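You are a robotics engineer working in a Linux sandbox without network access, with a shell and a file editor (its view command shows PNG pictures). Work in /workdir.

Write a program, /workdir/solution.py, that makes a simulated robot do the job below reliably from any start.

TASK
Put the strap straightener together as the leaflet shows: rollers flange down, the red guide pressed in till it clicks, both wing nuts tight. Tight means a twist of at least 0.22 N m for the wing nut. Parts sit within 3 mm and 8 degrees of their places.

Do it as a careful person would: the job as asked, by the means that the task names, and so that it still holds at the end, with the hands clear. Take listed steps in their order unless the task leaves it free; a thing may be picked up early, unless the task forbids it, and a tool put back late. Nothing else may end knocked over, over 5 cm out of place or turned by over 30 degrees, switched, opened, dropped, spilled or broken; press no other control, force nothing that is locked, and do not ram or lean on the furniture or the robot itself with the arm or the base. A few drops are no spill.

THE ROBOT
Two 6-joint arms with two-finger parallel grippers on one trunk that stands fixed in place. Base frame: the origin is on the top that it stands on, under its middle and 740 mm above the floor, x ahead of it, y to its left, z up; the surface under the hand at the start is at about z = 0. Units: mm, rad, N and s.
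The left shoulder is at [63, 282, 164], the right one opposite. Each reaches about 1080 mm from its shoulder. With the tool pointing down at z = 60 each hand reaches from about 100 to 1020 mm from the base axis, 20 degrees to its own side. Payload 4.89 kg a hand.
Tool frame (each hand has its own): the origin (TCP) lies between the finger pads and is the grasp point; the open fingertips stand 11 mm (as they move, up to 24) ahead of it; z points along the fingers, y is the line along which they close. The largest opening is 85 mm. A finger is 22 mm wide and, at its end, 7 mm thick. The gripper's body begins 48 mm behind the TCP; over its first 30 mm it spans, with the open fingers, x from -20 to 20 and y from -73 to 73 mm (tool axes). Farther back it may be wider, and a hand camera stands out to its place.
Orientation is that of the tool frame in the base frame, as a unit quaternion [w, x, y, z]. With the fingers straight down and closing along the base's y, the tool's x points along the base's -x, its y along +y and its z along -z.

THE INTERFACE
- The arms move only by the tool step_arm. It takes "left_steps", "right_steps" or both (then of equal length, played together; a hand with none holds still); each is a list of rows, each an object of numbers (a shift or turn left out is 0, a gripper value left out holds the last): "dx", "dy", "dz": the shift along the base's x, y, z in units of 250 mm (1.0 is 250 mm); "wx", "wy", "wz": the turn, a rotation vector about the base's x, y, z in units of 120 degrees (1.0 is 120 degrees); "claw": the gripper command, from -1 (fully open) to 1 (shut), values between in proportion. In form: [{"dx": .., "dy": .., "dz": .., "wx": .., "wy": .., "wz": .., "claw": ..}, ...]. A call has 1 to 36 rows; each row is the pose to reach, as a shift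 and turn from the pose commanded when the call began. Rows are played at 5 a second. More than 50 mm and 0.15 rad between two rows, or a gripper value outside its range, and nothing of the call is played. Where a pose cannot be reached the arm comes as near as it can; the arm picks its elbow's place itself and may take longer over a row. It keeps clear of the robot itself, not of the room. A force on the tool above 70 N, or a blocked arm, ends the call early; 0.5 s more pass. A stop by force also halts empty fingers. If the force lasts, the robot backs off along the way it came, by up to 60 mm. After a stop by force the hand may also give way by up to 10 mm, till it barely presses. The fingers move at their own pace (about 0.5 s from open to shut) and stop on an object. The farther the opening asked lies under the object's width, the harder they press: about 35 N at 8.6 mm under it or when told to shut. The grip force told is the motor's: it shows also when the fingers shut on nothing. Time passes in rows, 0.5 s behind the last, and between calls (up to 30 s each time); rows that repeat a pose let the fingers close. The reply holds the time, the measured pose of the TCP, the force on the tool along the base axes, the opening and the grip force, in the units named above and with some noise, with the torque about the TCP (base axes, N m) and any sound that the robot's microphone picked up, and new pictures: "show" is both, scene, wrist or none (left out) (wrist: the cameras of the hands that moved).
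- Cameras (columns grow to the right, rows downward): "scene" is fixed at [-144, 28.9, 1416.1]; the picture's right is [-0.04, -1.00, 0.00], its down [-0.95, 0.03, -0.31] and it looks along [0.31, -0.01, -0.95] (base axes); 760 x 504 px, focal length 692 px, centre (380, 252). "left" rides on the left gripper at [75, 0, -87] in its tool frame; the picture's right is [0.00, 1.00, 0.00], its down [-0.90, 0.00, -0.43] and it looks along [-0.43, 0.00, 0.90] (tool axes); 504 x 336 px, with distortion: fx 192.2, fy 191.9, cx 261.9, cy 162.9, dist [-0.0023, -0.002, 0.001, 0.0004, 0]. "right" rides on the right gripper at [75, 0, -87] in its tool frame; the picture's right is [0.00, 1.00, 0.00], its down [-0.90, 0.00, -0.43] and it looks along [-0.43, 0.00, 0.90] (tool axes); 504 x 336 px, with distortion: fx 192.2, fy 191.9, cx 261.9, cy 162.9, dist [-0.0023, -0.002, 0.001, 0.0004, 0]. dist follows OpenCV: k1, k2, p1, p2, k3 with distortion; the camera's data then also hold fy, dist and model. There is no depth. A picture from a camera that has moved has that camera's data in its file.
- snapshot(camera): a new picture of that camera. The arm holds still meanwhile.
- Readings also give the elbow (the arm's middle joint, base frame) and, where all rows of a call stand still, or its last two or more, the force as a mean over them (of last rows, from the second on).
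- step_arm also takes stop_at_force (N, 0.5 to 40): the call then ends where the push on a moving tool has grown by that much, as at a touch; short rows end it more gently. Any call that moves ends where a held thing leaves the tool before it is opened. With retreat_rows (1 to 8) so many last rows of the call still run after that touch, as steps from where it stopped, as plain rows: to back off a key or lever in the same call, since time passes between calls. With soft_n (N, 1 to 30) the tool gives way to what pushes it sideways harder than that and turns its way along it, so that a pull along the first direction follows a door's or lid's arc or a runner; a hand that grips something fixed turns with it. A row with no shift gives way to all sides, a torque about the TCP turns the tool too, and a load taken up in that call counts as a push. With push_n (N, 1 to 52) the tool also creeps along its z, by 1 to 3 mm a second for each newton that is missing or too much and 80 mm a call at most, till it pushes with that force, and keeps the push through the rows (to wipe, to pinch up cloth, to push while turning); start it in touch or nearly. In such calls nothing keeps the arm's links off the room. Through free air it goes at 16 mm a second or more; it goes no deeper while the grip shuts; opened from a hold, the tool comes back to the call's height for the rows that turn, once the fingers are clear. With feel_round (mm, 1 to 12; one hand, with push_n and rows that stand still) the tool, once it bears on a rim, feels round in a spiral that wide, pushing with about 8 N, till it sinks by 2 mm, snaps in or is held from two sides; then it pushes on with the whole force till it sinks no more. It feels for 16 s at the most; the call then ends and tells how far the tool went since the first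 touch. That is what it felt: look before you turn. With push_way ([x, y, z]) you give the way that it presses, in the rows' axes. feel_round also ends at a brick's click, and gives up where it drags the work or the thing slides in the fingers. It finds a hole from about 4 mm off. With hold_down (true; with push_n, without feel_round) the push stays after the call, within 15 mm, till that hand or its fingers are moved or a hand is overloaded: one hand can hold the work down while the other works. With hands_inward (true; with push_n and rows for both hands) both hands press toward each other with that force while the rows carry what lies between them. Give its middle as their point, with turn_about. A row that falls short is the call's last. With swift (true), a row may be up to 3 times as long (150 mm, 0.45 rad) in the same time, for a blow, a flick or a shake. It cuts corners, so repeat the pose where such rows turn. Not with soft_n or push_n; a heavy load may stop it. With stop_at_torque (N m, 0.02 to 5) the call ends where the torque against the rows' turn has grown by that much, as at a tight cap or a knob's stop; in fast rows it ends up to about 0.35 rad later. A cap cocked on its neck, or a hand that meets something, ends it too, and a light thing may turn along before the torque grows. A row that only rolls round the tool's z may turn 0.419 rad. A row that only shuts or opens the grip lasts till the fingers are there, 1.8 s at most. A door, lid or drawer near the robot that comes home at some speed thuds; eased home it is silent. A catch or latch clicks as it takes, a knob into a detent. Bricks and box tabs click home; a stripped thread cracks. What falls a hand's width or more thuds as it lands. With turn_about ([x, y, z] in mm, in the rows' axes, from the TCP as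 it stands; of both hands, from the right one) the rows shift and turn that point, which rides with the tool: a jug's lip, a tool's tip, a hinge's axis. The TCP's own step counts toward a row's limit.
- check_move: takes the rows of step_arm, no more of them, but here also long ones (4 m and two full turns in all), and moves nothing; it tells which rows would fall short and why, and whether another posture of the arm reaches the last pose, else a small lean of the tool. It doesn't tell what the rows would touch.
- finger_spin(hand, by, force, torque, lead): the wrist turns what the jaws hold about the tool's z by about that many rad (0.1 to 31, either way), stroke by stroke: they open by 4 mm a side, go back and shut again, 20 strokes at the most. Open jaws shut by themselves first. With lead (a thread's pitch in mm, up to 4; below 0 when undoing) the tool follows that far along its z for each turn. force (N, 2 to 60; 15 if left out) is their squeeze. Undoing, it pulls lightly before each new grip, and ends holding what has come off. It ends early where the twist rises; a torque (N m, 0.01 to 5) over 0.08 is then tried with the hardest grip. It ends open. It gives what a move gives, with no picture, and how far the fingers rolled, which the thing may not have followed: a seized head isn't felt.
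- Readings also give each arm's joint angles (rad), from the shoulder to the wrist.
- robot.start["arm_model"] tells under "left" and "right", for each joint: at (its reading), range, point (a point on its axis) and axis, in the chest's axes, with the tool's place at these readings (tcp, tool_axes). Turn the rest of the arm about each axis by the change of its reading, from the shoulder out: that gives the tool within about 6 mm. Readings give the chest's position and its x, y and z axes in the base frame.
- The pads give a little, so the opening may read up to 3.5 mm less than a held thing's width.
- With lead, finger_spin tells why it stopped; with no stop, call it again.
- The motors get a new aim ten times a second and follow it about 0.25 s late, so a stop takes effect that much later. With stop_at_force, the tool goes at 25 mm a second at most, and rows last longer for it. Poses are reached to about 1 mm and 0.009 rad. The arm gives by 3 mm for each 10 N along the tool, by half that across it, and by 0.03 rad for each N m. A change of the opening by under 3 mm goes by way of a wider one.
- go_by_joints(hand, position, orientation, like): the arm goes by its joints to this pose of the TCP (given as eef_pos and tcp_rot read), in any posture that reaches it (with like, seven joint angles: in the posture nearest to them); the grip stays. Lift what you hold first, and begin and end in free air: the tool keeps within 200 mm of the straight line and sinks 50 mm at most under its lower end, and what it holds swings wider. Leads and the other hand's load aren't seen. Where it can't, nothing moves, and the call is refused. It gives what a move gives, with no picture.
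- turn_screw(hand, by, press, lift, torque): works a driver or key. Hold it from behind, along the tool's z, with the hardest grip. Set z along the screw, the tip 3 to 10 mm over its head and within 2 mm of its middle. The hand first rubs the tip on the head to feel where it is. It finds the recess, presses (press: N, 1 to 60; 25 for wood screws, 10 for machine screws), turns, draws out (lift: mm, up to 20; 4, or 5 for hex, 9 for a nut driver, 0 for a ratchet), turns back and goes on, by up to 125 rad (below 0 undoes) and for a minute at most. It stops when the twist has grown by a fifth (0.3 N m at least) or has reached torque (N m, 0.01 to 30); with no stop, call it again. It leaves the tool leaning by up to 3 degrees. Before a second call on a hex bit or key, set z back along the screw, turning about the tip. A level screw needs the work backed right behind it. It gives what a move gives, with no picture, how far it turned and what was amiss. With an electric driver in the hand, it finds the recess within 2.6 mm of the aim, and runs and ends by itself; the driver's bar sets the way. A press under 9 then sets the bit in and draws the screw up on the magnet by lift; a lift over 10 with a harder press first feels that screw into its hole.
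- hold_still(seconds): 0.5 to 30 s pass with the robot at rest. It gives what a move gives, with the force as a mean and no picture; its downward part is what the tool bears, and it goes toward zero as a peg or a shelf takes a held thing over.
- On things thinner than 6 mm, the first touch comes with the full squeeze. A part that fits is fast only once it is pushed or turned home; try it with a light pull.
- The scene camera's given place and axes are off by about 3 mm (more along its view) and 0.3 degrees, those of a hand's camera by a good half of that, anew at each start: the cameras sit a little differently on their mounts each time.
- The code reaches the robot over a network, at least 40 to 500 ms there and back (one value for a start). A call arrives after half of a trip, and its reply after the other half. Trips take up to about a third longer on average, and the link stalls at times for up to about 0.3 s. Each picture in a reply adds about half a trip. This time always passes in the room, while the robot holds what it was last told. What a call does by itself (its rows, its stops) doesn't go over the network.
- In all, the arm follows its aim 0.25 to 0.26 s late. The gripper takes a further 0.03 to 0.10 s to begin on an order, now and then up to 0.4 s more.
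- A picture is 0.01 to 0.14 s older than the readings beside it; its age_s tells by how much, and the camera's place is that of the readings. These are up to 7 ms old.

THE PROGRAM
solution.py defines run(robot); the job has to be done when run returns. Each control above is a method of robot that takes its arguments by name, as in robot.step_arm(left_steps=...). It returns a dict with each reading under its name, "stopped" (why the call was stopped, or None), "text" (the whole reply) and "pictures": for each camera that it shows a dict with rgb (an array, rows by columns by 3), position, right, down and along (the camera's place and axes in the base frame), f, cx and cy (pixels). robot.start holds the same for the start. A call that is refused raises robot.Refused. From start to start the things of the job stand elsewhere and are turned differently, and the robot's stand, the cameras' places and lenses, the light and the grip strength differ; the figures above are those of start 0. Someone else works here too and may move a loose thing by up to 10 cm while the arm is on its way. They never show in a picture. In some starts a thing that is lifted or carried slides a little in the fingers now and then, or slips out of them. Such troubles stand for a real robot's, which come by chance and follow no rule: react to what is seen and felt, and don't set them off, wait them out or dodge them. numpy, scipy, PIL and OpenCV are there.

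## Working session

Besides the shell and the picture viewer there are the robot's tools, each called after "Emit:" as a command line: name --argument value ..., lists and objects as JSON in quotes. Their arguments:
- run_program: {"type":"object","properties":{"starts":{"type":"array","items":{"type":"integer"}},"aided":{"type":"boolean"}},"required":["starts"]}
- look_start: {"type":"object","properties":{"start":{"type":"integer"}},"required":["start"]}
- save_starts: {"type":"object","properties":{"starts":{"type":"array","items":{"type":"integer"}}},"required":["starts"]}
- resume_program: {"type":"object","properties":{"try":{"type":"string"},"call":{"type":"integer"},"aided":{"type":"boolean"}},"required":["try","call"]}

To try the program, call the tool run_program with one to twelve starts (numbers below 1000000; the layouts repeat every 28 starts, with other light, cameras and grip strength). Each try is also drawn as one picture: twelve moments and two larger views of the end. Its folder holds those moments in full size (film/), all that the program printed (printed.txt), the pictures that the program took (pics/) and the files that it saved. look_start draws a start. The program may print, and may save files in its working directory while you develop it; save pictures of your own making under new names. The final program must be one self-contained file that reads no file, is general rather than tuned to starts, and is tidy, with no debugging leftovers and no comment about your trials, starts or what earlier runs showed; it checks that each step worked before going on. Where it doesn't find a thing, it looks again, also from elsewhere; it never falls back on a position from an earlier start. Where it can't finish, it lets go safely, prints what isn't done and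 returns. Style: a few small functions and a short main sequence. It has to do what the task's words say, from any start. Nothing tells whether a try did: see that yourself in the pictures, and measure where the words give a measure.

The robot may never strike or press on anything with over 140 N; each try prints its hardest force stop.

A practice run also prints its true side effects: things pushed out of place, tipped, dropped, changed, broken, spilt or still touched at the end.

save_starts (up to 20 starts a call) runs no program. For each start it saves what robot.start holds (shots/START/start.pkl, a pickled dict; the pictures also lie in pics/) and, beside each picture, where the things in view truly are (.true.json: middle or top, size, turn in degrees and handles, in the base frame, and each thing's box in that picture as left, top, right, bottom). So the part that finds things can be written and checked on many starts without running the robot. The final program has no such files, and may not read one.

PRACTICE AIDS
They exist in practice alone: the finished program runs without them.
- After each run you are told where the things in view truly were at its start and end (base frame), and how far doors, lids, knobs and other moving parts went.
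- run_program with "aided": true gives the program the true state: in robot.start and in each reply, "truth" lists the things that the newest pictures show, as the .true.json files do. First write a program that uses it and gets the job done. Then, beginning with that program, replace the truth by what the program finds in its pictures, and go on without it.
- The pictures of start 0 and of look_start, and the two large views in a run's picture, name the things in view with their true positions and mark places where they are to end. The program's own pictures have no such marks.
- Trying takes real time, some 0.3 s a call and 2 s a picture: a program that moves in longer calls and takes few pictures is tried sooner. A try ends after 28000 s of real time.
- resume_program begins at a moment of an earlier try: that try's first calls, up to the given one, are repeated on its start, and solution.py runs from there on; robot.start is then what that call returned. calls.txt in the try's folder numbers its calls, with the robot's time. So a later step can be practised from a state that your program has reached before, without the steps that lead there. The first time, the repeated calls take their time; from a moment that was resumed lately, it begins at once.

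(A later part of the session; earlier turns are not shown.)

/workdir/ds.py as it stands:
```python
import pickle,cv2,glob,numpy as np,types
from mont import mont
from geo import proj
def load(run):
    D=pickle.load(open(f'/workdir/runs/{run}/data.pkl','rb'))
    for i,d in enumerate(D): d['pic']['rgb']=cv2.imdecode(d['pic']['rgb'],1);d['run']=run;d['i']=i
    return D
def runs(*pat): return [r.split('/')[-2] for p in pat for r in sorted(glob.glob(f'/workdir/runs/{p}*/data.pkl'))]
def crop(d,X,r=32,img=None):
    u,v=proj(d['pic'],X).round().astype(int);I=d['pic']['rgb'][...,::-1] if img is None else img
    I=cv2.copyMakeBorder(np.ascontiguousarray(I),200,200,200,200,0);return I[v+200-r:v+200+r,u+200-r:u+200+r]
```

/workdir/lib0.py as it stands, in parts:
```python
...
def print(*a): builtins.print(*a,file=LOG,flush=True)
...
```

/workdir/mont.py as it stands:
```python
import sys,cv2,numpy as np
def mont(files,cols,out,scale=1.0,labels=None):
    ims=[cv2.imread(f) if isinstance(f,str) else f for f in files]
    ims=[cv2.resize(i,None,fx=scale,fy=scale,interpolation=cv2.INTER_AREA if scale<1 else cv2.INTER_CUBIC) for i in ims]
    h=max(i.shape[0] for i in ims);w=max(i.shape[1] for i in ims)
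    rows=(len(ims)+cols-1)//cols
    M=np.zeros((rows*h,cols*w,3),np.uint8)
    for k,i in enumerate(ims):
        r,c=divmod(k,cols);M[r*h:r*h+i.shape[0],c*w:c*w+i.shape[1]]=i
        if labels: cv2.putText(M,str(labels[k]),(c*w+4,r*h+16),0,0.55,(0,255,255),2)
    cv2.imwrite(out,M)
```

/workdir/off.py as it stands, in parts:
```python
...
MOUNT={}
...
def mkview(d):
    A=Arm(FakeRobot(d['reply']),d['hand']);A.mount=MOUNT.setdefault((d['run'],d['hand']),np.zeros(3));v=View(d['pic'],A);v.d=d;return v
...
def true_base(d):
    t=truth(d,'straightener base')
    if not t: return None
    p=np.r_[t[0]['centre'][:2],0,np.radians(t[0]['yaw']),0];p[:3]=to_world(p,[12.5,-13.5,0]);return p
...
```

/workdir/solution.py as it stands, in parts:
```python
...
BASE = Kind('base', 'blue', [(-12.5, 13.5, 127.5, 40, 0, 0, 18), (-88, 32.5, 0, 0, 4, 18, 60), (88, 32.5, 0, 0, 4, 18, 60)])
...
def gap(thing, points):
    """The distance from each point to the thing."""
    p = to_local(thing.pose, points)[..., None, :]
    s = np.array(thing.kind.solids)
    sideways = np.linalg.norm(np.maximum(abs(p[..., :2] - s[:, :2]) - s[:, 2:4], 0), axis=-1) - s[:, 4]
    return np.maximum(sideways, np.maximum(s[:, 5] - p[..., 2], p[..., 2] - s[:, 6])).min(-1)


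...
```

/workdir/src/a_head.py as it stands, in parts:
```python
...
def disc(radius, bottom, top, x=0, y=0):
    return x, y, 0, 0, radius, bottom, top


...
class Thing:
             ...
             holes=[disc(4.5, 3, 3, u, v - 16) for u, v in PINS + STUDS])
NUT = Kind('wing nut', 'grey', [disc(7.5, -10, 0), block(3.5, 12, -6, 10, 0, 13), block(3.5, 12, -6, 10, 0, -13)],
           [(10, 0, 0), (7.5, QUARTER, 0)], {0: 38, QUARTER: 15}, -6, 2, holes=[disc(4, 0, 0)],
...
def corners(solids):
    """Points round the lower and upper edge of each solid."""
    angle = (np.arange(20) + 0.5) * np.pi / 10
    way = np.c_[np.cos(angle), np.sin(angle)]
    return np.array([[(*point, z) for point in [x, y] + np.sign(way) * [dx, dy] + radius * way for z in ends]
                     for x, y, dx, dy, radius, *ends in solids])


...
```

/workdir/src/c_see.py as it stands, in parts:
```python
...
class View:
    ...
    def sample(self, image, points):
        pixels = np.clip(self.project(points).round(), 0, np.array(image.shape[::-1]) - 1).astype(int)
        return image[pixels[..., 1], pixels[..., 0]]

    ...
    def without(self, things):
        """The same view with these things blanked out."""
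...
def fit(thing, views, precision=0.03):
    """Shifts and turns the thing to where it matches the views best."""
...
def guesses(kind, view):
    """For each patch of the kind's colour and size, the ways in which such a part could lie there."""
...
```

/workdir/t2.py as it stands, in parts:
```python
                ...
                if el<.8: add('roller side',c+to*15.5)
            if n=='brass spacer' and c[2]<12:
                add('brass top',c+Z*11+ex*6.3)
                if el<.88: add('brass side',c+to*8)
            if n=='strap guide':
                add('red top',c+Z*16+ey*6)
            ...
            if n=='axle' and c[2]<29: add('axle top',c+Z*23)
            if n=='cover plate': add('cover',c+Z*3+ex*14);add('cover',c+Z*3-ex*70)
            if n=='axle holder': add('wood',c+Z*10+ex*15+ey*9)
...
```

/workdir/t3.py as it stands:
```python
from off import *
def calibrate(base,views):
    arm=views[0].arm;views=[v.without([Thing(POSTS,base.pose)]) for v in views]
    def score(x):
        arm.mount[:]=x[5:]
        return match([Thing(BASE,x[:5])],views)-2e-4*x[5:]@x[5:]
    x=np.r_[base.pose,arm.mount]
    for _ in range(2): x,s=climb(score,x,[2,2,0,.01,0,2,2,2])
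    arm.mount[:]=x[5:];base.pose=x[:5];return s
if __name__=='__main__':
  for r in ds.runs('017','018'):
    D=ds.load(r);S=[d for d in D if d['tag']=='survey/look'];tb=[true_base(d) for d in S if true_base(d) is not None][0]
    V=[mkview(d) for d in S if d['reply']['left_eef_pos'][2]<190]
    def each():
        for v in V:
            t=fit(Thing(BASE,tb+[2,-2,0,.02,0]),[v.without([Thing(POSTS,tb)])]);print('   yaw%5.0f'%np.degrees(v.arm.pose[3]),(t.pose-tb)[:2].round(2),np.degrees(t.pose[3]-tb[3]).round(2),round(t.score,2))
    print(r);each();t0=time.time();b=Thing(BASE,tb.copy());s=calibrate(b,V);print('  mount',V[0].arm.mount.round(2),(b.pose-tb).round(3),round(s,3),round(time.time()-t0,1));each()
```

```bash
cd /workdir; cat >> src/c_see.py <<'E'

def open_ground(views, points):
    """Which of the points some view shows the bare table behind."""
    return np.any([view.sample(view.table, points) for view in views], axis=0)


def detect(kinds, views):
    """The things of these kinds that the views agree on, the clearest first."""
    found = []
    for view in views:
        for kind in kinds:
            for ways in guesses(kind, view):
                ring = ways[0].pose[:3] * [1, 1, 0] + corners((disc(ways[0].kind.solids[0][2] / 2 + 36, 0, 0),))[0]
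                if open_ground(views, ring).mean() < 0.4:
                    continue
                ways = [fit(way, [view], 0.2) for way in ways]
                ways = [way for way in ways if way.score > max(0.3, 0.8 * max(w.score for w in ways))]
                found += [fit(way, views, 0.1) for way in ways]
    things = []
    for thing in sorted(found, key=lambda t: -t.score):
        if thing.score > 0.2 and all(gap(other, thing.pose[:3]) > 8 for other in things):
            things.append(thing)
    return things

E
cat > t4.py <<'E'
from off import *
from t3 import calibrate
import t3,sys
t3.MOUNT=MOUNT
NM={'axle':'axle','roller':'roller','brass spacer':'spacer','strap guide':'guide','cover plate':'cover','wing nut':'wing nut'}
def report(things,T):
    out=[];used=set()
    for n,c,yaw in T:
        m=[t for t in things if NM[n] in t.kind.name and np.linalg.norm(t.pose[:2]-c[:2])<10]
        if m: used.add(m[0]);out.append('%s %.2f%s e%.0f'%(n[:2],m[0].score,'' if m[0].pose[4]==0 else ' TILT%d'%np.degrees(m[0].pose[4]),np.linalg.norm(m[0].pose[:2]-c[:2])))
        else: out.append('MISS %s %s'%(n,c[:2]))
    print('  ',' | '.join(out));print('   FALSE',[(t.kind.name,t.pose[:3].round().tolist(),round(np.degrees(t.pose[4])),round(float(t.score),2)) for t in things if t not in used])
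def alltruth(S):
    T={}
    for d in S:
        for t in d['truth']:
            if t['name'] in NM: T[t['name'],tuple(t['centre'])]=t['yaw']
    return sorted((n,c,y) for (n,c),y in T.items())
if __name__=='__main__':
  for r in ds.runs(*sys.argv[1:]):
    D=ds.load(r);S=[d for d in D if d['tag']=='survey/look'];tb=[true_base(d) for d in S if true_base(d) is not None][0]
    V=[mkview(d) for d in S];b=Thing(BASE,tb.copy());calibrate(b,[v for v in V if v.arm.pose[2]<190])
    V=[v.without([b,Thing(POSTS,b.pose)]) for v in V if 190<v.arm.pose[2]<300]
    t0=time.time();things=detect(PARTS,V);print(r,round(time.time()-t0,1));report(things,alltruth(S))
E
python3 t4.py 017 018
```

```text
017_start0 3.1
   ax 0.78 e1 | ax 0.70 e1 | ax 0.73 e2 | ax 0.76 e2 | ax 0.77 e1 | br 0.83 e1 | br 0.82 e0 | co 0.76 e1 | ro 0.64 e2 | ro 0.91 e1 | ro 0.91 e0 | ro 0.68 TILT180 e0 | ro 0.69 e1 | st 0.58 e1 | wi 0.62 e1 | wi 0.61 e1
   FALSE [('axle', [517.0, 382.0, 4.0], 90, 0.68), ('axle', [384.0, -589.0, 4.0], 90, 0.56), ('axle', [251.0, -534.0, 28.0], 0, 0.54), ('wing nut', [-98.0, -309.0, 8.0], 90, 0.52), ('spacer', [389.0, -574.0, 8.0], 90, 0.48), ('white roller', [395.0, -599.0, 16.0], 95, 0.47), ('white roller', [478.0, 89.0, 16.0], 95, 0.47), ('white roller', [-100.0, -79.0, 16.0], 95, 0.39), ('axle', [512.0, 359.0, 28.0], 0, 0.38), ('cover', [374.0, -53.0, 3.0], 0, 0.36), ('white roller', [621.0, 100.0, 10.0], 180, 0.31), ('white roller', [528.0, 316.0, 16.0], 95, 0.28)]
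018_start15 3.4
   ax 0.81 e2 | MISS axle (88.0, 742.0) | MISS axle (97.0, 714.0) | MISS axle (106.0, 685.0) | ax 0.82 e1 | br 0.83 e2 | br 0.84 e1 | co 0.63 e1 | ro 0.91 e1 | ro 0.60 TILT180 e2 | ro 0.67 e3 | ro 0.90 e1 | ro 0.68 e2 | st 0.74 TILT180 e6 | wi 0.61 e1 | wi 0.64 e1
   FALSE [('wing nut', [392.0, -6.0, 8.0], 90, 0.79), ('axle', [80.0, 1161.0, 4.0], 90, 0.7), ('axle', [-98.0, 870.0, 4.0], 90, 0.69), ('axle', [516.0, 980.0, 4.0], 90, 0.65), ('axle', [205.0, 1149.0, 28.0], 0, 0.63), ('white roller', [79.0, 1170.0, 16.0], 95, 0.59), ('wing nut', [-96.0, 556.0, 8.0], 90, 0.51), ('axle', [167.0, 1149.0, 28.0], 0, 0.5), ('spacer', [389.0, 30.0, 8.0], 90, 0.5), ('wing nut', [-98.0, 1006.0, 8.0], 90, 0.49), ('cover', [395.0, 491.0, 3.0], 0, 0.48), ('cover', [-129.0, 933.0, 17.0], 0, 0.32), ('wing nut', [554.0, 912.0, 8.0], 90, 0.25), ('axle', [179.0, 645.0, 28.0], 0, 0.2)]
018_start23 3.6
   ax 0.80 e1 | ax 0.75 e1 | ax 0.71 e1 | ax 0.74 e1 | ax 0.73 e1 | br 0.83 e2 | br 0.88 e1 | co 0.91 e1 | ro 0.76 e1 | ro 0.74 TILT94 e3 | ro 0.88 e1 | ro 0.89 e0 | ro 0.81 e1 | st 0.57 TILT180 e5 | wi 0.74 e0 | wi 0.80 e0
   FALSE [('spacer', [401.0, -621.0, 8.0], 90, 0.77), ('axle', [298.0, -555.0, 28.0], 0, 0.76), ('axle', [518.0, 382.0, 4.0], 90, 0.68), ('axle', [366.0, -557.0, 28.0], 0, 0.68), ('axle', [384.0, -588.0, 4.0], 90, 0.59), ('spacer', [387.0, -570.0, 8.0], 90, 0.57), ('wing nut', [383.0, -606.0, 8.0], 90, 0.52), ('wing nut', [-100.0, -312.0, 8.0], 90, 0.5), ('axle', [251.0, -534.0, 28.0], 0, 0.49), ('white roller', [-101.0, -79.0, 16.0], 95, 0.49), ('wing nut', [-100.0, -189.0, 8.0], 90, 0.47), ('cover', [405.0, -47.0, 3.0], 0, 0.41), ('axle', [513.0, 360.0, 28.0], 0, 0.36), ('cover', [-107.0, 144.0, 17.0], 0, 0.31), ('cover', [-125.0, 140.0, 3.0], 0, 0.31), ('white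 roller', [529.0, 317.0, 16.0], 95, 0.3), ('axle', [392.0, -225.0, 28.0], 0, 0.21)]
018_start3 3.3
   ax 0.77 e0 | ax 0.81 e1 | ax 0.83 e1 | ax 0.82 e1 | ax 0.86 e1 | br 0.86 e0 | br 0.85 e1 | co 0.89 e1 | ro 0.89 e1 | ro 0.69 e1 | ro 0.91 e1 | ro 0.78 e2 | ro 0.78 e1 | wi 0.57 e1 | wi 0.62 e1
   FALSE [('spacer', [402.0, -622.0, 8.0], 90, 0.82), ('axle', [228.0, -566.0, 28.0], 0, 0.79), ('axle', [11.0, -212.0, 28.0], 0, 0.7), ('axle', [517.0, 382.0, 4.0], 90, 0.7), ('guide', [185.0, -318.0, 16.0], 0, 0.69), ('axle', [120.0, -146.0, 28.0], 0, 0.69), ('axle', [383.0, -588.0, 4.0], 90, 0.59), ('spacer', [265.0, -573.0, 8.0], 90, 0.5), ('wing nut', [-99.0, -326.0, 8.0], 90, 0.46), ('spacer', [390.0, -575.0, 8.0], 90, 0.44), ('wing nut', [-101.0, -191.0, 8.0], 90, 0.43), ('axle', [512.0, 360.0, 28.0], 0, 0.42), ('cover', [379.0, -16.0, 3.0], 0, 0.4), ('white roller', [-100.0, -77.0, 16.0], 95, 0.36), ('white roller', [532.0, 321.0, 16.0], 95, 0.32), ('axle', [10.0, -192.0, 28.0], 0, 0.24)]
018_start9 3.2
   ax 0.68 e2 | ax 0.74 e1 | ax 0.73 e1 | ax 0.76 e1 | ax 0.83 e1 | br 0.87 e2 | br 0.84 e1 | co 0.69 e0 | ro 0.66 e2 | ro 0.92 e1 | ro 0.76 TILT180 e1 | ro 0.93 e1 | ro 0.78 TILT180 e1 | st 0.74 e1 | wi 0.65 e2 | wi 0.60 e2
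   FALSE [('axle', [250.0, -534.0, 28.0], 0, 0.78), ('axle', [516.0, 381.0, 4.0], 90, 0.7), ('axle', [53.0, -134.0, 28.0], 0, 0.69), ('axle', [403.0, -612.0, 4.0], 90, 0.57), ('axle', [382.0, -588.0, 4.0], 90, 0.57), ('axle', [298.0, -553.0, 28.0], 0, 0.55), ('axle', [486.0, 69.0, 4.0], 90, 0.52), ('wing nut', [-103.0, -189.0, 8.0], 90, 0.5), ('spacer', [389.0, -575.0, 8.0], 90, 0.48), ('wing nut', [-103.0, -308.0, 8.0], 90, 0.47), ('cover', [380.0, -65.0, 3.0], 0, 0.46), ('axle', [361.0, -554.0, 28.0], 0, 0.43), ('wing nut', [174.0, 99.0, 10.0], 0, 0.43), ('axle', [54.0, -152.0, 28.0], 0, 0.43), ('white roller', [535.0, 319.0, 10.0], 0, 0.26)]
```

```bash
cd /workdir; ls; ls src runs; cat src/a_head.py; cat src/b_arm.py
```

```text
ba0.py
collect.py
ds.py
geo.py
lg
lib0.py
mk
mont.py
off.py
pics
runs
shots
sm
solution.py
src
start0
t1.py
t2.py
t3.py
t4.py
v
runs:
002_start1
004_start0
005_start0
006_start2
007_start2
008_start0
009_start0
010_start0
011_start0
012_start0
013_start0
014_start0
014_start15
014_start25
014_start9
015_start15
016_start15
017_start0
018_start15
018_start23
018_start3
018_start9

src:
a_head.py
b_arm.py
c_aid.py
c_see.py
d_job.py
t_park.py
z_dev.py
"""Assembles the strap straightener.

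A pose is [x, y, z, yaw, tilt] in the robot's base frame: a turn about the vertical, then one about the
line along which the fingers close.  Lengths are in mm.
"""
from copy import copy
from dataclasses import dataclass
from functools import lru_cache

import cv2
import numpy as np
from scipy.optimize import minimize
from scipy.spatial.transform import Rotation

QUARTER = np.pi / 2


class Trouble(Exception):
    """A step did not work."""


# ---------------------------------------------------------------- the kit

def disc(radius, bottom, top, x=0, y=0):
    return x, y, 0, 0, radius, bottom, top


def block(length, width, bottom, top, x=0, y=0):
    return x, y, length / 2, width / 2, 0, bottom, top


@dataclass(eq=False)
class Kind:
    """A part, described about its middle."""
    name: str
    colour: str
    solids: list            # discs and blocks
    rests: list = ()        # height, tilt and spin in which it can lie; the first is upright
    grips: dict = None      # spin -> width between the fingers
    bite: float = 0         # height of the fingertips on the part
    turns: int = 24         # number of yaws in which it is alike
    holes: list = ()
    faces: list = None      # polished steel shows its own colour on these upward faces only


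@dataclass(eq=False)
class Thing:
    kind: Kind
    pose: np.ndarray
    spin: float = 0         # turn about its own z
    score: float = 0


@dataclass(eq=False)
class Seat:
    kind: Kind
    at: tuple               # the part's middle, from the middle hole of the base
    depth: float            # how far the part sinks on its way in
    filled: bool = False


PINS = [(-56, 0), (-28, 27), (0, 0), (28, 27), (56, 0)]
STUDS = [(-88, 32.5), (88, 32.5)]
BASE = Kind('base', 'blue', [block(255, 80, 0, 18, -12.5, 13.5)], [(0, 0, 0)], turns=1,
            holes=[disc(4.2, 18, 18, *p) for p in PINS] + [block(8.7, 15.5, 18, 18, -124, 13.5)])
POSTS = Kind('studs', 'grey', [disc(4, 18, 60, *p) for p in STUDS])
AXLE = Kind('axle', 'grey', [disc(4, -23, 23)], [(28, 0, 0), (4, QUARTER, 0)], {0: 8}, 2, faces=[disc(3.8, 22, 23)])
ORANGE, WHITE = (Kind(name, colour, [disc(15.5, -10.5, 10.5), disc(17, -10.5, -8)],
                      [(10.5, 0, 0), (16.3, QUARTER + 0.08, 0), (10.5, np.pi, 0)], {0: 31}, -2.5)
                 for name, colour in (('orange roller', 'orange'), ('white roller', 'grey')))
SPACER = Kind('spacer', 'brass', [disc(8, -11, 11)], [(11, 0, 0), (8, QUARTER, 0)], {0: 16}, -3)
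GUIDE = Kind('guide', 'red', [block(14, 22, -7, 16.5), block(8, 15, -16.5, -7)],
             [(16.5, 0, 0), (7, QUARTER, 0), (11, QUARTER, QUARTER), (16.5, np.pi, 0)], {0: 22, QUARTER: 14}, -1.5, 2)
COVER = Kind('cover', 'grey', [block(204, 55, -3, 3)], [(17, 0, 0), (3, 0, 0)], {0: 55, np.pi: 55}, -9, 1,
             holes=[disc(4.5, 3, 3, u, v - 16) for u, v in PINS + STUDS])
NUT = Kind('wing nut', 'grey', [disc(7.5, -10, 0), block(3.5, 12, -6, 10, 0, 13), block(3.5, 12, -6, 10, 0, -13)],
           [(10, 0, 0), (7.5, QUARTER, 0)], {0: 38, QUARTER: 15}, -6, 2, holes=[disc(4, 0, 0)],
           faces=[disc(7.5, 0, 0), block(3.5, 7, 10, 10, 0, 15.5), block(3.5, 7, 10, 10, 0, -15.5)])
PARTS = [COVER, ORANGE, WHITE, GUIDE, SPACER, NUT, AXLE]


def leaflet():
    """The seats in the order of the leaflet."""
    return ([Seat(AXLE, (u, v, 30), 11) for u, v in PINS]
            + [Seat(ORANGE if v else WHITE, (u, v, 28.5), 35) for u, v in PINS]
            + [Seat(SPACER, (u, v, 29), 42) for u, v in STUDS]
            + [Seat(GUIDE, (-124, 13.5, 25), 9.5), Seat(COVER, (0, 16, 43), 20)]
            + [Seat(NUT, (u, v, 64), 6) for u, v in STUDS])


# ---------------------------------------------------------------- geometry

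def wrap(angle):
    return (angle + np.pi) % (2 * np.pi) - np.pi


def axes(pose, spin=0):
    """The axes of a part or a hand as columns; a hand's z points back along its fingers."""
    c, s, ct, st = np.cos(pose[3]), np.sin(pose[3]), np.cos(pose[4]), np.sin(pose[4])
    result = np.array([[c * ct, -s, -c * st], [s * ct, c, -s * st], [st, 0, ct]])
    return result @ axes([0, 0, 0, spin, 0]) if spin else result


def to_world(pose, points, spin=0):
    return pose[:3] + np.asarray(points) @ axes(pose, spin).T


def to_local(pose, points, spin=0):
    return (points - pose[:3]) @ axes(pose, spin)


def raised(pose, height):
    return pose + [0, 0, height, 0, 0]


def backed(pose, distance):
    """The hand's pose, drawn back along its fingers."""
    return np.r_[to_world(pose, [0, 0, distance]), pose[3:]]


@lru_cache(None)
def corners(solids):
    """Points round the lower and upper edge of each solid."""
    angle = (np.arange(20) + 0.5) * np.pi / 10
    way = np.c_[np.cos(angle), np.sin(angle)]
    return np.array([[(*point, z) for point in [x, y] + np.sign(way) * [dx, dy] + radius * way for z in ends]
                     for x, y, dx, dy, radius, *ends in solids])


def gap(thing, points):
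    """The distance from each point to the thing."""
    p = to_local(thing.pose, points, thing.spin)[..., None, :]
    s = np.array(thing.kind.solids)
    sideways = np.linalg.norm(np.maximum(abs(p[..., :2] - s[:, :2]) - s[:, 2:4], 0), axis=-1) - s[:, 4]
    return np.maximum(sideways, np.maximum(s[:, 5] - p[..., 2], p[..., 2] - s[:, 6])).min(-1)


def finger_reach(opening):
    return np.interp(opening, [20, 30, 45, 60, 85], [24.3, 23.7, 21.9, 19, 10.9])


def hand_points(opening):
    """Points on the fingers, the gripper's body, its camera and the wrist, in the hand's axes."""
    half = [(x, opening / 2 + back, up - finger_reach(opening)) for x in (-11, 0, 11)
            for up, back in ((0, 0), (0, 7.5), (11, 7.5), (22, 7.5), (31, 16), (40, 25), (48, 33), (60, 42))]
    half += [(x, y, z) for x in (-24, 24) for y in (20, 45, 68 + opening / 8) for z in (48, 78)]
    half += [(x, 25, z) for x, z in ((-98, 74), (-75, 84), (-110, 100), (-90, 125))]
    half += [(r * np.cos(a), r * np.sin(a), z) for a in np.linspace(0.3, 2.84, 5)
             for r, z in ((48, 100), (52, 150), (62, 220))]
    return np.vstack([half, np.array(half) * [1, -1, 1]])


# ---------------------------------------------------------------- the arms

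TRAVEL, CARRY = 200, 125    # height of the tool when empty and when it holds a part


class Arm:
    def __init__(self, robot, name):
        self.robot, self.name = robot, name
        self.side = 1 if name == 'left' else -1
        self.foot = np.array(robot.start['arm_model'][name]['point'][0][:2])
        self.mount = np.zeros(3)    # correction of the camera's place, in the hand's axes
        self.parked = False
        self.read(robot.start)

    def read(self, reply):
        w, x, y, z = reply[self.name + '_tcp_rot']
        joints = reply[self.name + '_joint angles']
        self.axes = Rotation.from_quat([x, y, z, w]).as_matrix() * [-1, 1, -1]
        self.bearing = -self.side * joints[0]
        wound = self.side * (joints[6] - joints[0])
        yaw = wound + wrap(np.arctan2(-self.axes[0, 1], self.axes[1, 1]) - wound)
        self.pose = np.r_[reply[self.name + '_eef_pos'], yaw, np.arctan2(self.axes[2, 0], self.axes[2, 2])]
        self.opening = reply[self.name + '_width']
        return reply

    def step(self, rows, **options):
        return self.read(self.robot.step_arm(**{self.name + '_steps': rows}, **options))

    def rows(self, poses):
        turns = Rotation.from_matrix([axes(p) @ self.axes.T for p in poses]).as_rotvec() / np.radians(120)
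        shifts = (np.array(poses)[:, :3] - self.pose[:3]) / 250
        return [dict(zip(('dx', 'dy', 'dz', 'wx', 'wy', 'wz'), row)) for row in np.hstack([shifts, turns]).tolist()]

    def path(self, waypoints, stride=40):
        poses = [self.pose]
        for end in waypoints:
            change = end - poses[-1]
            count = int(max(np.linalg.norm(change[:3]) / stride, np.linalg.norm(change[3:]) / 0.125)) + 1
            poses += list(np.linspace(poses[-1], end, count + 1)[1:])
        return poses[1:]

    def can(self, waypoints):
        poses = self.path(waypoints)
        rows = self.rows(poses[::-1][::len(poses) // 30 + 2][::-1])
        try:
            return 'every row is in reach' in self.robot.check_move(**{self.name + '_steps': rows})['text']
        except self.robot.Refused:
            return False

    def go(self, *waypoints, stride=40, exact=False, **options):
        """Moves through the waypoints and eases into the last one."""
        *poses, last = [self.pose] + self.path(waypoints, stride)
        back = poses[-1] - last
        size = np.linalg.norm(back[:3]) + 1e-6
        tail = ((.5, 12), (.3, 3), (.2, .8), (.15, .45), (.1, .3), (.05, .15), (0, 0)) if exact else ((.3, 10), (0, 0))
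        poses = poses[1:] + [last + back * min(share, left / size) for share, left in tail]
        while poses:
            turned = np.cumsum(np.linalg.norm(np.diff(np.array(poses)[:, 3:], axis=0), axis=1))
            count = min(36, 1 + sum(turned < 2.7))
            reply = self.step(self.rows(poses[:count]), **options)
            if reply['stopped'] or np.linalg.norm(self.pose[:3] - poses[count - 1][:3]) > 12:
                raise Trouble(reply['stopped'] or 'the arm fell short')
            poses = poses[count:]

    def settle(self, pose, within):
        """Goes to a pose nearby and corrects the last millimetres."""
        for _ in range(4):
            self.go(pose, stride=20, exact=True)
            error = pose - self.pose
            if np.linalg.norm(error[:2]) < within and abs(error[2]) < 2.5 and np.linalg.norm(error[3:]) < within / 100:
                return

    def rise(self, height):
        """Goes straight up, slowly at first."""
        self.go(raised(self.pose, 7), raised(self.pose, 16), raised(self.pose, max(28, height - self.pose[2])), stride=30)

    def grip(self, opening):
        """Sets the fingers and gives the opening that they end at."""
        self.step([{'claw': float(np.clip(1 - opening / 42.5, -1, 1))}])
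        return self.opening

    def wrist(self, pose):
        """The distance from the arm's foot to the wrist, and the arm's bearing, at this pose."""
        x, y = to_world(pose, [0, 0, 242])[:2] - self.foot
        radius = np.hypot(x, y)
        return radius, np.arctan2(y, x) + self.side * np.arcsin(min(1, 134 / radius))

    def unwound(self, pose):
        """The same pose with the yaw that the last joint can take."""
        bearing = self.wrist(pose)[1]
        return np.r_[pose[:3], bearing + wrap(pose[3] - bearing), pose[4]]

    def strain(self, pose):
        """How awkward the pose is for this arm."""
        radius, bearing = self.wrist(pose)
        return ((max(0, 310 - radius) / 25) ** 2 + (max(0, radius - 780) / 30) ** 2 + 25 * pose[4] ** 2
                + 40 * max(0, abs(wrap(pose[3] - bearing)) - 2.3) ** 2 + 0.2 * abs(wrap(pose[3] - bearing)))

    def ring(self, bearing, radius, height):
        """The pose of the arm stretched out by this radius at this bearing."""
        c, s = np.cos(bearing), np.sin(bearing)
        return np.r_[self.foot + radius * np.array([c, s]) + 134 * self.side * np.array([s, -c]), height, bearing, 0]

    def route(self, poses, height):
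        """Waypoints up, over and on through the poses, or None if they are out of reach."""
        turn = self.unwound(poses[-1]) - poses[-1]
        poses = [pose + turn for pose in poses]
        up, over = (np.r_[p[:2], max(p[2], height), p[3:]] for p in (self.pose, poses[0]))
        if np.linalg.norm(over - up) < 40 and np.linalg.norm(over[3:] - up[3:]) < 0.3:
            return poses if self.can(poses) else None
        bend = self.ring((self.bearing + self.wrist(over)[1]) / 2, 330, max(up[2], over[2]))
        bend[3:] = (up[3:] + over[3:]) / 2
        return next((way for way in ([up, over, *poses], [up, bend, over, *poses]) if self.can(way)), None)

    def travel(self, pose, height=TRAVEL):
        way = self.route([pose], height)
        if way is None:
            raise Trouble('out of reach')
        self.go(*way)

    def swing(self, bearing):
        return [self.ring(b, 200, 715) for b in np.linspace(self.bearing, bearing, 7)]

    def park(self):
        """Stands the arm upright and turns its shoulder away from the work."""
        if not self.parked:
            up = np.r_[self.pose[:2], max(self.pose[2], TRAVEL), self.pose[3:]]
            self.go(up, self.ring(self.bearing, 330, 450), *self.swing(-2.1 * self.side))
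            self.parked = True

    def unpark(self):
        if self.parked:
            self.go(*self.swing(-0.3 * self.side), self.ring(-0.3 * self.side, 330, 400))
            self.parked = False
```

```bash
cd /workdir; cat src/c_see.py; cat src/d_job.py
```

```text
# ---------------------------------------------------------------- seeing

TINTS = {   # log(red / green) and log(blue / green), with the picture balanced on the table
    'table': [(-0.2, -0.24)], 'grey': [(0.02, -0.11)], 'blue': [(-0.24, 0.18)], 'wood': [(0.2, -0.4), (0.03, -0.34)],
    'orange': [(0.52, -0.5), (0.6, -0.9)], 'red': [(0.9, -0.15)], 'brass': [(0.15, -0.72), (0.05, -1.2), (0.3, -1.1)]}


def colour_maps(rgb):
    """For each colour, how much each pixel is of it, from 0 to 1."""
    rgb = rgb.astype(np.float32) + 4
    tint = np.log(rgb[..., ::2] / rgb[..., 1:2])
    off = np.linalg.norm(tint - TINTS['table'][0], axis=-1)
    table = off <= max(0.13, np.percentile(off, 1))
    tint += TINTS['table'][0] - np.median(tint[table], axis=0)
    light = rgb.max(-1) / np.median(rgb[..., 1][table])
    lit = np.clip(5 * (light - 0.3), 0, 1)
    away = {name: np.min([np.linalg.norm(tint - np.float32(t), axis=-1) for t in tints], axis=0)
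            for name, tints in TINTS.items()}
    around = cv2.morphologyEx(light, cv2.MORPH_CLOSE, np.ones((21, 21)))
    maps = {'hole': np.clip(2.8 * (0.92 - light / around), 0, 1)}
    for name, own in away.items():
        other = np.min([d for n, d in away.items() if n != name], axis=0)
        maps[name] = np.clip(0.5 + (other - own) / (other + own), 0, 1) * (lit if name == 'grey' else 1)
    return maps


class View:
    """A picture from a hand's camera."""

    def __init__(self, picture, arm):
        self.arm, self.hand_axes, self.place = arm, arm.axes, np.array(picture['position'])
        self.axes = np.array([picture[k] for k in ('right', 'down', 'along')]).T
        self.lens = np.array([[picture['f'], 0, picture['cx']], [0, picture.get('fy', picture['f']), picture['cy']], [0, 0, 1]])
        rgb = cv2.undistort(picture['rgb'], self.lens, np.array(picture.get('dist', [0.0] * 5)))
        self.maps = colour_maps(rgb)
        self.valid = cv2.erode(np.float32(rgb.any(-1)), np.ones((3, 3)), borderValue=0)
        tips = [(x, y * (arm.opening / 2 - 1), -finger_reach(arm.opening) - 2) for x, y in ((-12, 0), (11, -1), (11, 1))]
        (_, row), *sides = self.project(arm.pose[:3] + np.array(tips) @ arm.axes.T).round().astype(int)
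        left, right = sorted(side[0] for side in sides)
        self.valid[row:, :left] = self.valid[row:, right:] = self.valid[row + 80:] = 0
        self.table = cv2.erode(cv2.medianBlur(np.uint8(self.maps['table'] > 0.7), 3), np.ones((3, 3)), borderValue=0)

    @property
    def position(self):
        return self.place + self.hand_axes @ self.arm.mount

    def project(self, points):
        p = (points - self.position) @ (self.axes @ self.lens.T)
        return p[..., :2] / np.maximum(p[..., 2:], 5)

    def on_level(self, pixel, height):
        """Where the ray through the pixel comes to this height."""
        ray = self.axes @ np.linalg.solve(self.lens, [*pixel, 1])
        return self.position + ray * (height - self.position[2]) / min(ray[2], -1e-3)

    def sample(self, image, points):
        pixels = np.clip(self.project(points).round(), 0, np.array(image.shape[::-1]) - 1).astype(int)
        return image[pixels[..., 1], pixels[..., 0]]

    def draw(self, thing, solids, holes=()):
        """A window round the thing and the share of each pixel in it that the solids cover."""
        shapes = self.project(to_world(thing.pose, corners((*solids, *holes)), thing.spin))
        low, high = (np.clip(p, 0, self.valid.shape[::-1]).astype(int)
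                     for p in (shapes.min((0, 1)) - 6, shapes.max((0, 1)) + 7))
        size = np.maximum(high - low, 0)
        if size.min() < 1:
            return np.s_[:1, :1], np.zeros((1, 1), np.float32)
        fine = np.zeros(size[::-1] * 4, np.uint8)
        for i, shape in enumerate((shapes - low) * 4 + 1.5):
            cv2.fillConvexPoly(fine, cv2.convexHull(np.int32(np.clip(shape, -2e4, 2e4) * 8)), 255 * (i < len(solids)), shift=3)
        cover = cv2.resize(fine, tuple(size), interpolation=cv2.INTER_AREA) / np.float32(255)
        return np.s_[low[1]:high[1], low[0]:high[0]], cover

    def without(self, things):
        """The same view with these things blanked out."""
        view = copy(self)
        view.valid = self.valid.copy()
        for thing in things:
            window, cover = self.draw(thing, thing.kind.solids)
            view.valid[window] *= cv2.dilate(cover, np.ones((3, 3))) == 0
        return view

    def contrast(self, thing):
        """The contrast found along the thing's outline and holes, and the contrast that there should be."""
        kind, upright = thing.kind, abs(thing.pose[4]) < 0.5
        marks = [(kind.colour, kind.faces, kind.holes) if upright and kind.faces else (kind.colour, kind.solids, ())]
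        sums = np.zeros(2)
        for colour, solids, holes in marks + [('hole', kind.holes, ())] * bool(upright and kind.holes):
            window, cover = self.draw(thing, solids, holes)
            weight = (cover - cv2.blur(cover, (9, 9))) * self.valid[window]
            sums += (weight * (self.maps[colour][window] - 0.5)).sum(), (weight * (cover - 0.5)).sum()
        return sums


def match(things, views):
    """How well the things show in the views, 1 at best."""
    found, due = np.sum([view.contrast(thing) for view in views for thing in things], axis=0)
    return found / (due + 2)


def climb(score, start, steps, precision=0.03):
    """Looks for the highest score near the start, along the entries that have a step.  Gives the place and the score."""
    ways = np.diag(steps)[np.nonzero(steps)]
    simplex = np.vstack([np.zeros(len(ways)), np.eye(len(ways))]) - 0.2
    best = minimize(lambda x: -score(start + x @ ways), simplex[0], method='Nelder-Mead',
                    options=dict(initial_simplex=simplex, xatol=precision, fatol=1))
    return start + best.x @ ways, -best.fun


def fit(thing, views, precision=0.03):
    """Shifts and turns the thing to where it matches the views best."""
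    reach = np.abs(corners(tuple(thing.kind.solids))).max()
    turn = 0 if thing.kind.turns > 2 and abs(np.sin(thing.pose[4])) < 0.5 else 3 / reach
    thing.pose, thing.score = climb(lambda pose: match([Thing(thing.kind, pose, thing.spin)], views),
                                    thing.pose, [3, 3, 0, turn, 0], precision)
    return thing


def guesses(kind, view):
    """For each patch of the kind's colour and size, the ways in which such a part could lie there."""
    mask = cv2.morphologyEx(np.uint8(view.maps[kind.colour] * view.valid > 0.55), cv2.MORPH_CLOSE, np.ones((2, 2)))
    count, labels, stats, middles = cv2.connectedComponentsWithStats(mask)
    for index in np.flatnonzero(stats[1:, 4] >= 5) + 1:
        rows, cols = np.nonzero(labels == index)
        ways = []
        for height, tilt, spin in kind.rests:
            top = kind.faces[0][6] if kind.faces and not tilt else 0
            thing = Thing(kind, np.r_[view.on_level(middles[index], height + top)[:2], height, 0, tilt], spin)
            window, cover = view.draw(thing, kind.solids if tilt else kind.faces or kind.solids)
            if np.linalg.norm(thing.pose[:2] - view.place[:2]) > 450 or not 0.3 < len(rows) / (cover.sum() + 1) < 2:
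                continue
            yaws = 1 if kind.turns > 2 and abs(np.sin(tilt)) < 0.5 else 24 // (1 if tilt else kind.turns)
            turned = [Thing(kind, thing.pose + [0, 0, 0, k * np.pi / 12, 0], spin) for k in range(yaws)]
            ways += sorted(turned, key=lambda t: -match([t], [view]))[:2]
        if ways:
            yield ways


def open_ground(views, points):
    """Which of the points some view shows the bare table behind."""
    return np.any([view.sample(view.table, points) for view in views], axis=0)


def detect(kinds, views):
    """The things of these kinds that the views agree on, the clearest first."""
    found = []
    for view in views:
        for kind in kinds:
            for ways in guesses(kind, view):
                ring = ways[0].pose[:3] * [1, 1, 0] + corners((disc(ways[0].kind.solids[0][2] / 2 + 36, 0, 0),))[0]
                if open_ground(views, ring).mean() < 0.4:
                    continue
                ways = [fit(way, [view], 0.2) for way in ways]
                ways = [way for way in ways if way.score > max(0.3, 0.8 * max(w.score for w in ways))]
                found += [fit(way, views, 0.1) for way in ways]
    things = []
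    for thing in sorted(found, key=lambda t: -t.score):
        if thing.score > 0.2 and all(gap(other, thing.pose[:3]) > 8 for other in things):
            things.append(thing)
    return things


# ---------------------------------------------------------------- choosing grasps

TILTS = (0, -0.2, 0.2, -0.4, 0.4, -0.6, 0.6)


def backed(pose, distance):
    """The hand's pose, drawn back along its fingers."""
    return np.r_[to_world(pose, [0, 0, distance]), pose[3:]]


def hand_on(kind, pose, yaw, tilt):
    """The hand's pose that grips a part lying at this pose."""
    tips = to_world(pose, [0, 0, kind.bite])
    tips[2] = max(tips[2] + (pose[4] == 0) * max(0, 11 * abs(np.sin(tilt)) - 3), 1.5 + 11 * abs(np.sin(tilt)))
    return backed(np.r_[tips, yaw, tilt], finger_reach(kind.width))


def hand_for(goal, hold):
    """The hand's pose that brings the held part to the goal; hold is the part's pose in the hand."""
    pose = goal - np.r_[0, 0, 0, hold[3:]]
    pose[:3] -= axes(pose) @ hold[:3]
    return pose


def grasps(part, goal):
    """Pairs of hand poses, one to pick the part up and one to set it at the goal."""
    kind = part.kind
    yaws = np.arange(kind.turns) * 2 * np.pi / kind.turns
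    for tilt in TILTS:
        for flip in ((0, np.pi) if kind.turns == 1 else (0,)):
            yield ([hand_on(kind, part.pose, part.pose[3] + flip + yaw, tilt) for yaw in yaws],
                   [hand_on(kind, goal, goal[3] + flip + yaw, tilt) for yaw in yaws])


def ranked_grasps(bench, arm, part, goal):
    options = []
    for picks, places in grasps(part, goal):
        pick_costs = bench.crowding(picks, part.kind.width + 14, part, 0) + [arm.strain(p) for p in picks]
        place_costs = bench.crowding(places, part.kind.width + 5, part, 75) + [arm.strain(p) for p in places]
        pick_costs += [0.3 * abs(wrap(p[3] - arm.pose[3])) for p in picks]
        options += [(a + b + 0.3 * abs(arm.unwound(pick)[3] - arm.unwound(place)[3]), tuple(pick), tuple(place))
                    for a, pick in zip(pick_costs, picks) for b, place in zip(place_costs, places)]
    return sorted(option for option in options if option[0] < 120)


def plan(bench, part, goal):
    """The arm and the two hand poses for taking the part to the goal, or None."""
    options = {arm: ranked_grasps(bench, arm, part, goal) for arm in bench.arms}
    for arm in sorted((a for a in bench.arms if options[a]), key=lambda a: options[a][0][0] + 6 * a.parked):
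        bench.use(arm)
        can_pick = lru_cache(None)(lambda p: arm.route([backed(np.array(p), 70), np.array(p)], TRAVEL))
        can_place = lru_cache(None)(lambda p: arm.route([raised(np.array(p), 60), np.array(p)], TRAVEL))
        for _, pick, place in options[arm]:
            if can_pick(pick) and can_place(place):
                return arm, arm.unwound(np.array(pick)), arm.unwound(np.array(place))
    return None


# ---------------------------------------------------------------- the steps

def pick_up(bench, kind, goal):
    """Finds a loose part of this kind and lifts it.  Gives the arm, the part's pose in the hand and the yaw to set it at."""
    part = bench.find(kind)
    chosen = plan(bench, part, goal)
    if not chosen:
        raise Trouble('no grasp in reach')
    arm, pick, place = chosen
    arm.grip(kind.width + 14)
    arm.travel(backed(pick, 70))
    before = part.pose.copy()
    bench.refind(arm, part)
    if np.linalg.norm(part.pose[:3] - before[:3]) > 12:
        raise Trouble('the part is not where it was seen')
    turn = 0 if kind.turns > 2 else wrap((part.pose[3] - before[3]) * kind.turns) / kind.turns
    pick = hand_on(kind, part.pose, pick[3] + turn, pick[4])
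    arm.settle(backed(pick, 27), 2.5)
    arm.go(pick, stride=9, exact=True, stop_at_force=8)
    hold = np.r_[to_local(arm.pose, part.pose[:3]) * [1, 0, 1], 0, -pick[4]]
    bench.things.remove(part)
    if abs(arm.grip(0) - kind.width) > 3.5:
        raise Trouble('the fingers did not close on the part')
    bench.look(arm)
    arm.rise(CARRY)
    return arm, hold, place[3] - goal[3]


def insert(bench, arm, hold, seat, turn):
    """Lowers the held part into its seat and lets go."""
    def seated():
        return arm.unwound(hand_for(bench.goal(seat) + [0, 0, 0, turn, 0], hold))
    arm.travel(np.r_[seated()[:2], CARRY, seated()[3:]], CARRY)
    for attempt in range(3):
        bench.refind_base(arm)
        arm.settle(raised(seated(), seat.depth + 9), 1)
        down = dict(push_way=[0, 0, -1])
        arm.step([{'dx': 0}] * 4, push_n=10, feel_round=4 + attempt, **down)
        if seat.kind is GUIDE and arm.pose[2] < seated()[2] + 5:
            arm.step([{'dx': 0}] * 4, push_n=25, feel_round=1, **down)
        if arm.pose[2] < seated()[2] + max(4, seat.depth / 2):
            return
        arm.rise(CARRY)
    raise Trouble('the part does not go in')


def tighten(arm):
    for _ in range(5):
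        reply = arm.read(arm.robot.finger_spin(hand=arm.name, by=SPIN, lead=1.25, torque=0.35))
        if SPIN < 10 or 'rose to the torque' in (reply['stopped'] or ''):
            return
    raise Trouble('the nut does not come tight')


def withdraw(arm, opening):
    arm.grip(opening)
    arm.rise(CARRY)


def fill(bench, seat):
    arm, hold, turn = pick_up(bench, seat.kind, bench.goal(seat))
    insert(bench, arm, hold, seat, turn)
    if seat.kind is NUT:
        tighten(arm)
    withdraw(arm, max(arm.opening, seat.kind.width + 5))
    seat.filled = True
    bench.refind_base(arm)


def run(robot):
    bench = Bench(robot)
    bench.survey()
    for seat in bench.seats:
        for attempt in range(3):
            try:
                fill(bench, seat)
                break
            except Trouble as trouble:
                print(f'{seat.kind.name}: {trouble}')
                arm = bench.arm
                bench.look(arm)
                arm.grip(arm.opening + 6)
                if arm.pose[2] < 170: arm.rise(TRAVEL)
                arm.grip(85)
                bench.look(arm)
        else:
            print(f'Not done: {seat.kind.name} and what follows it.')
            break
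    bench.arm.go(np.r_[bench.arm.pose[:2], TRAVEL, bench.arm.pose[3:]])
```

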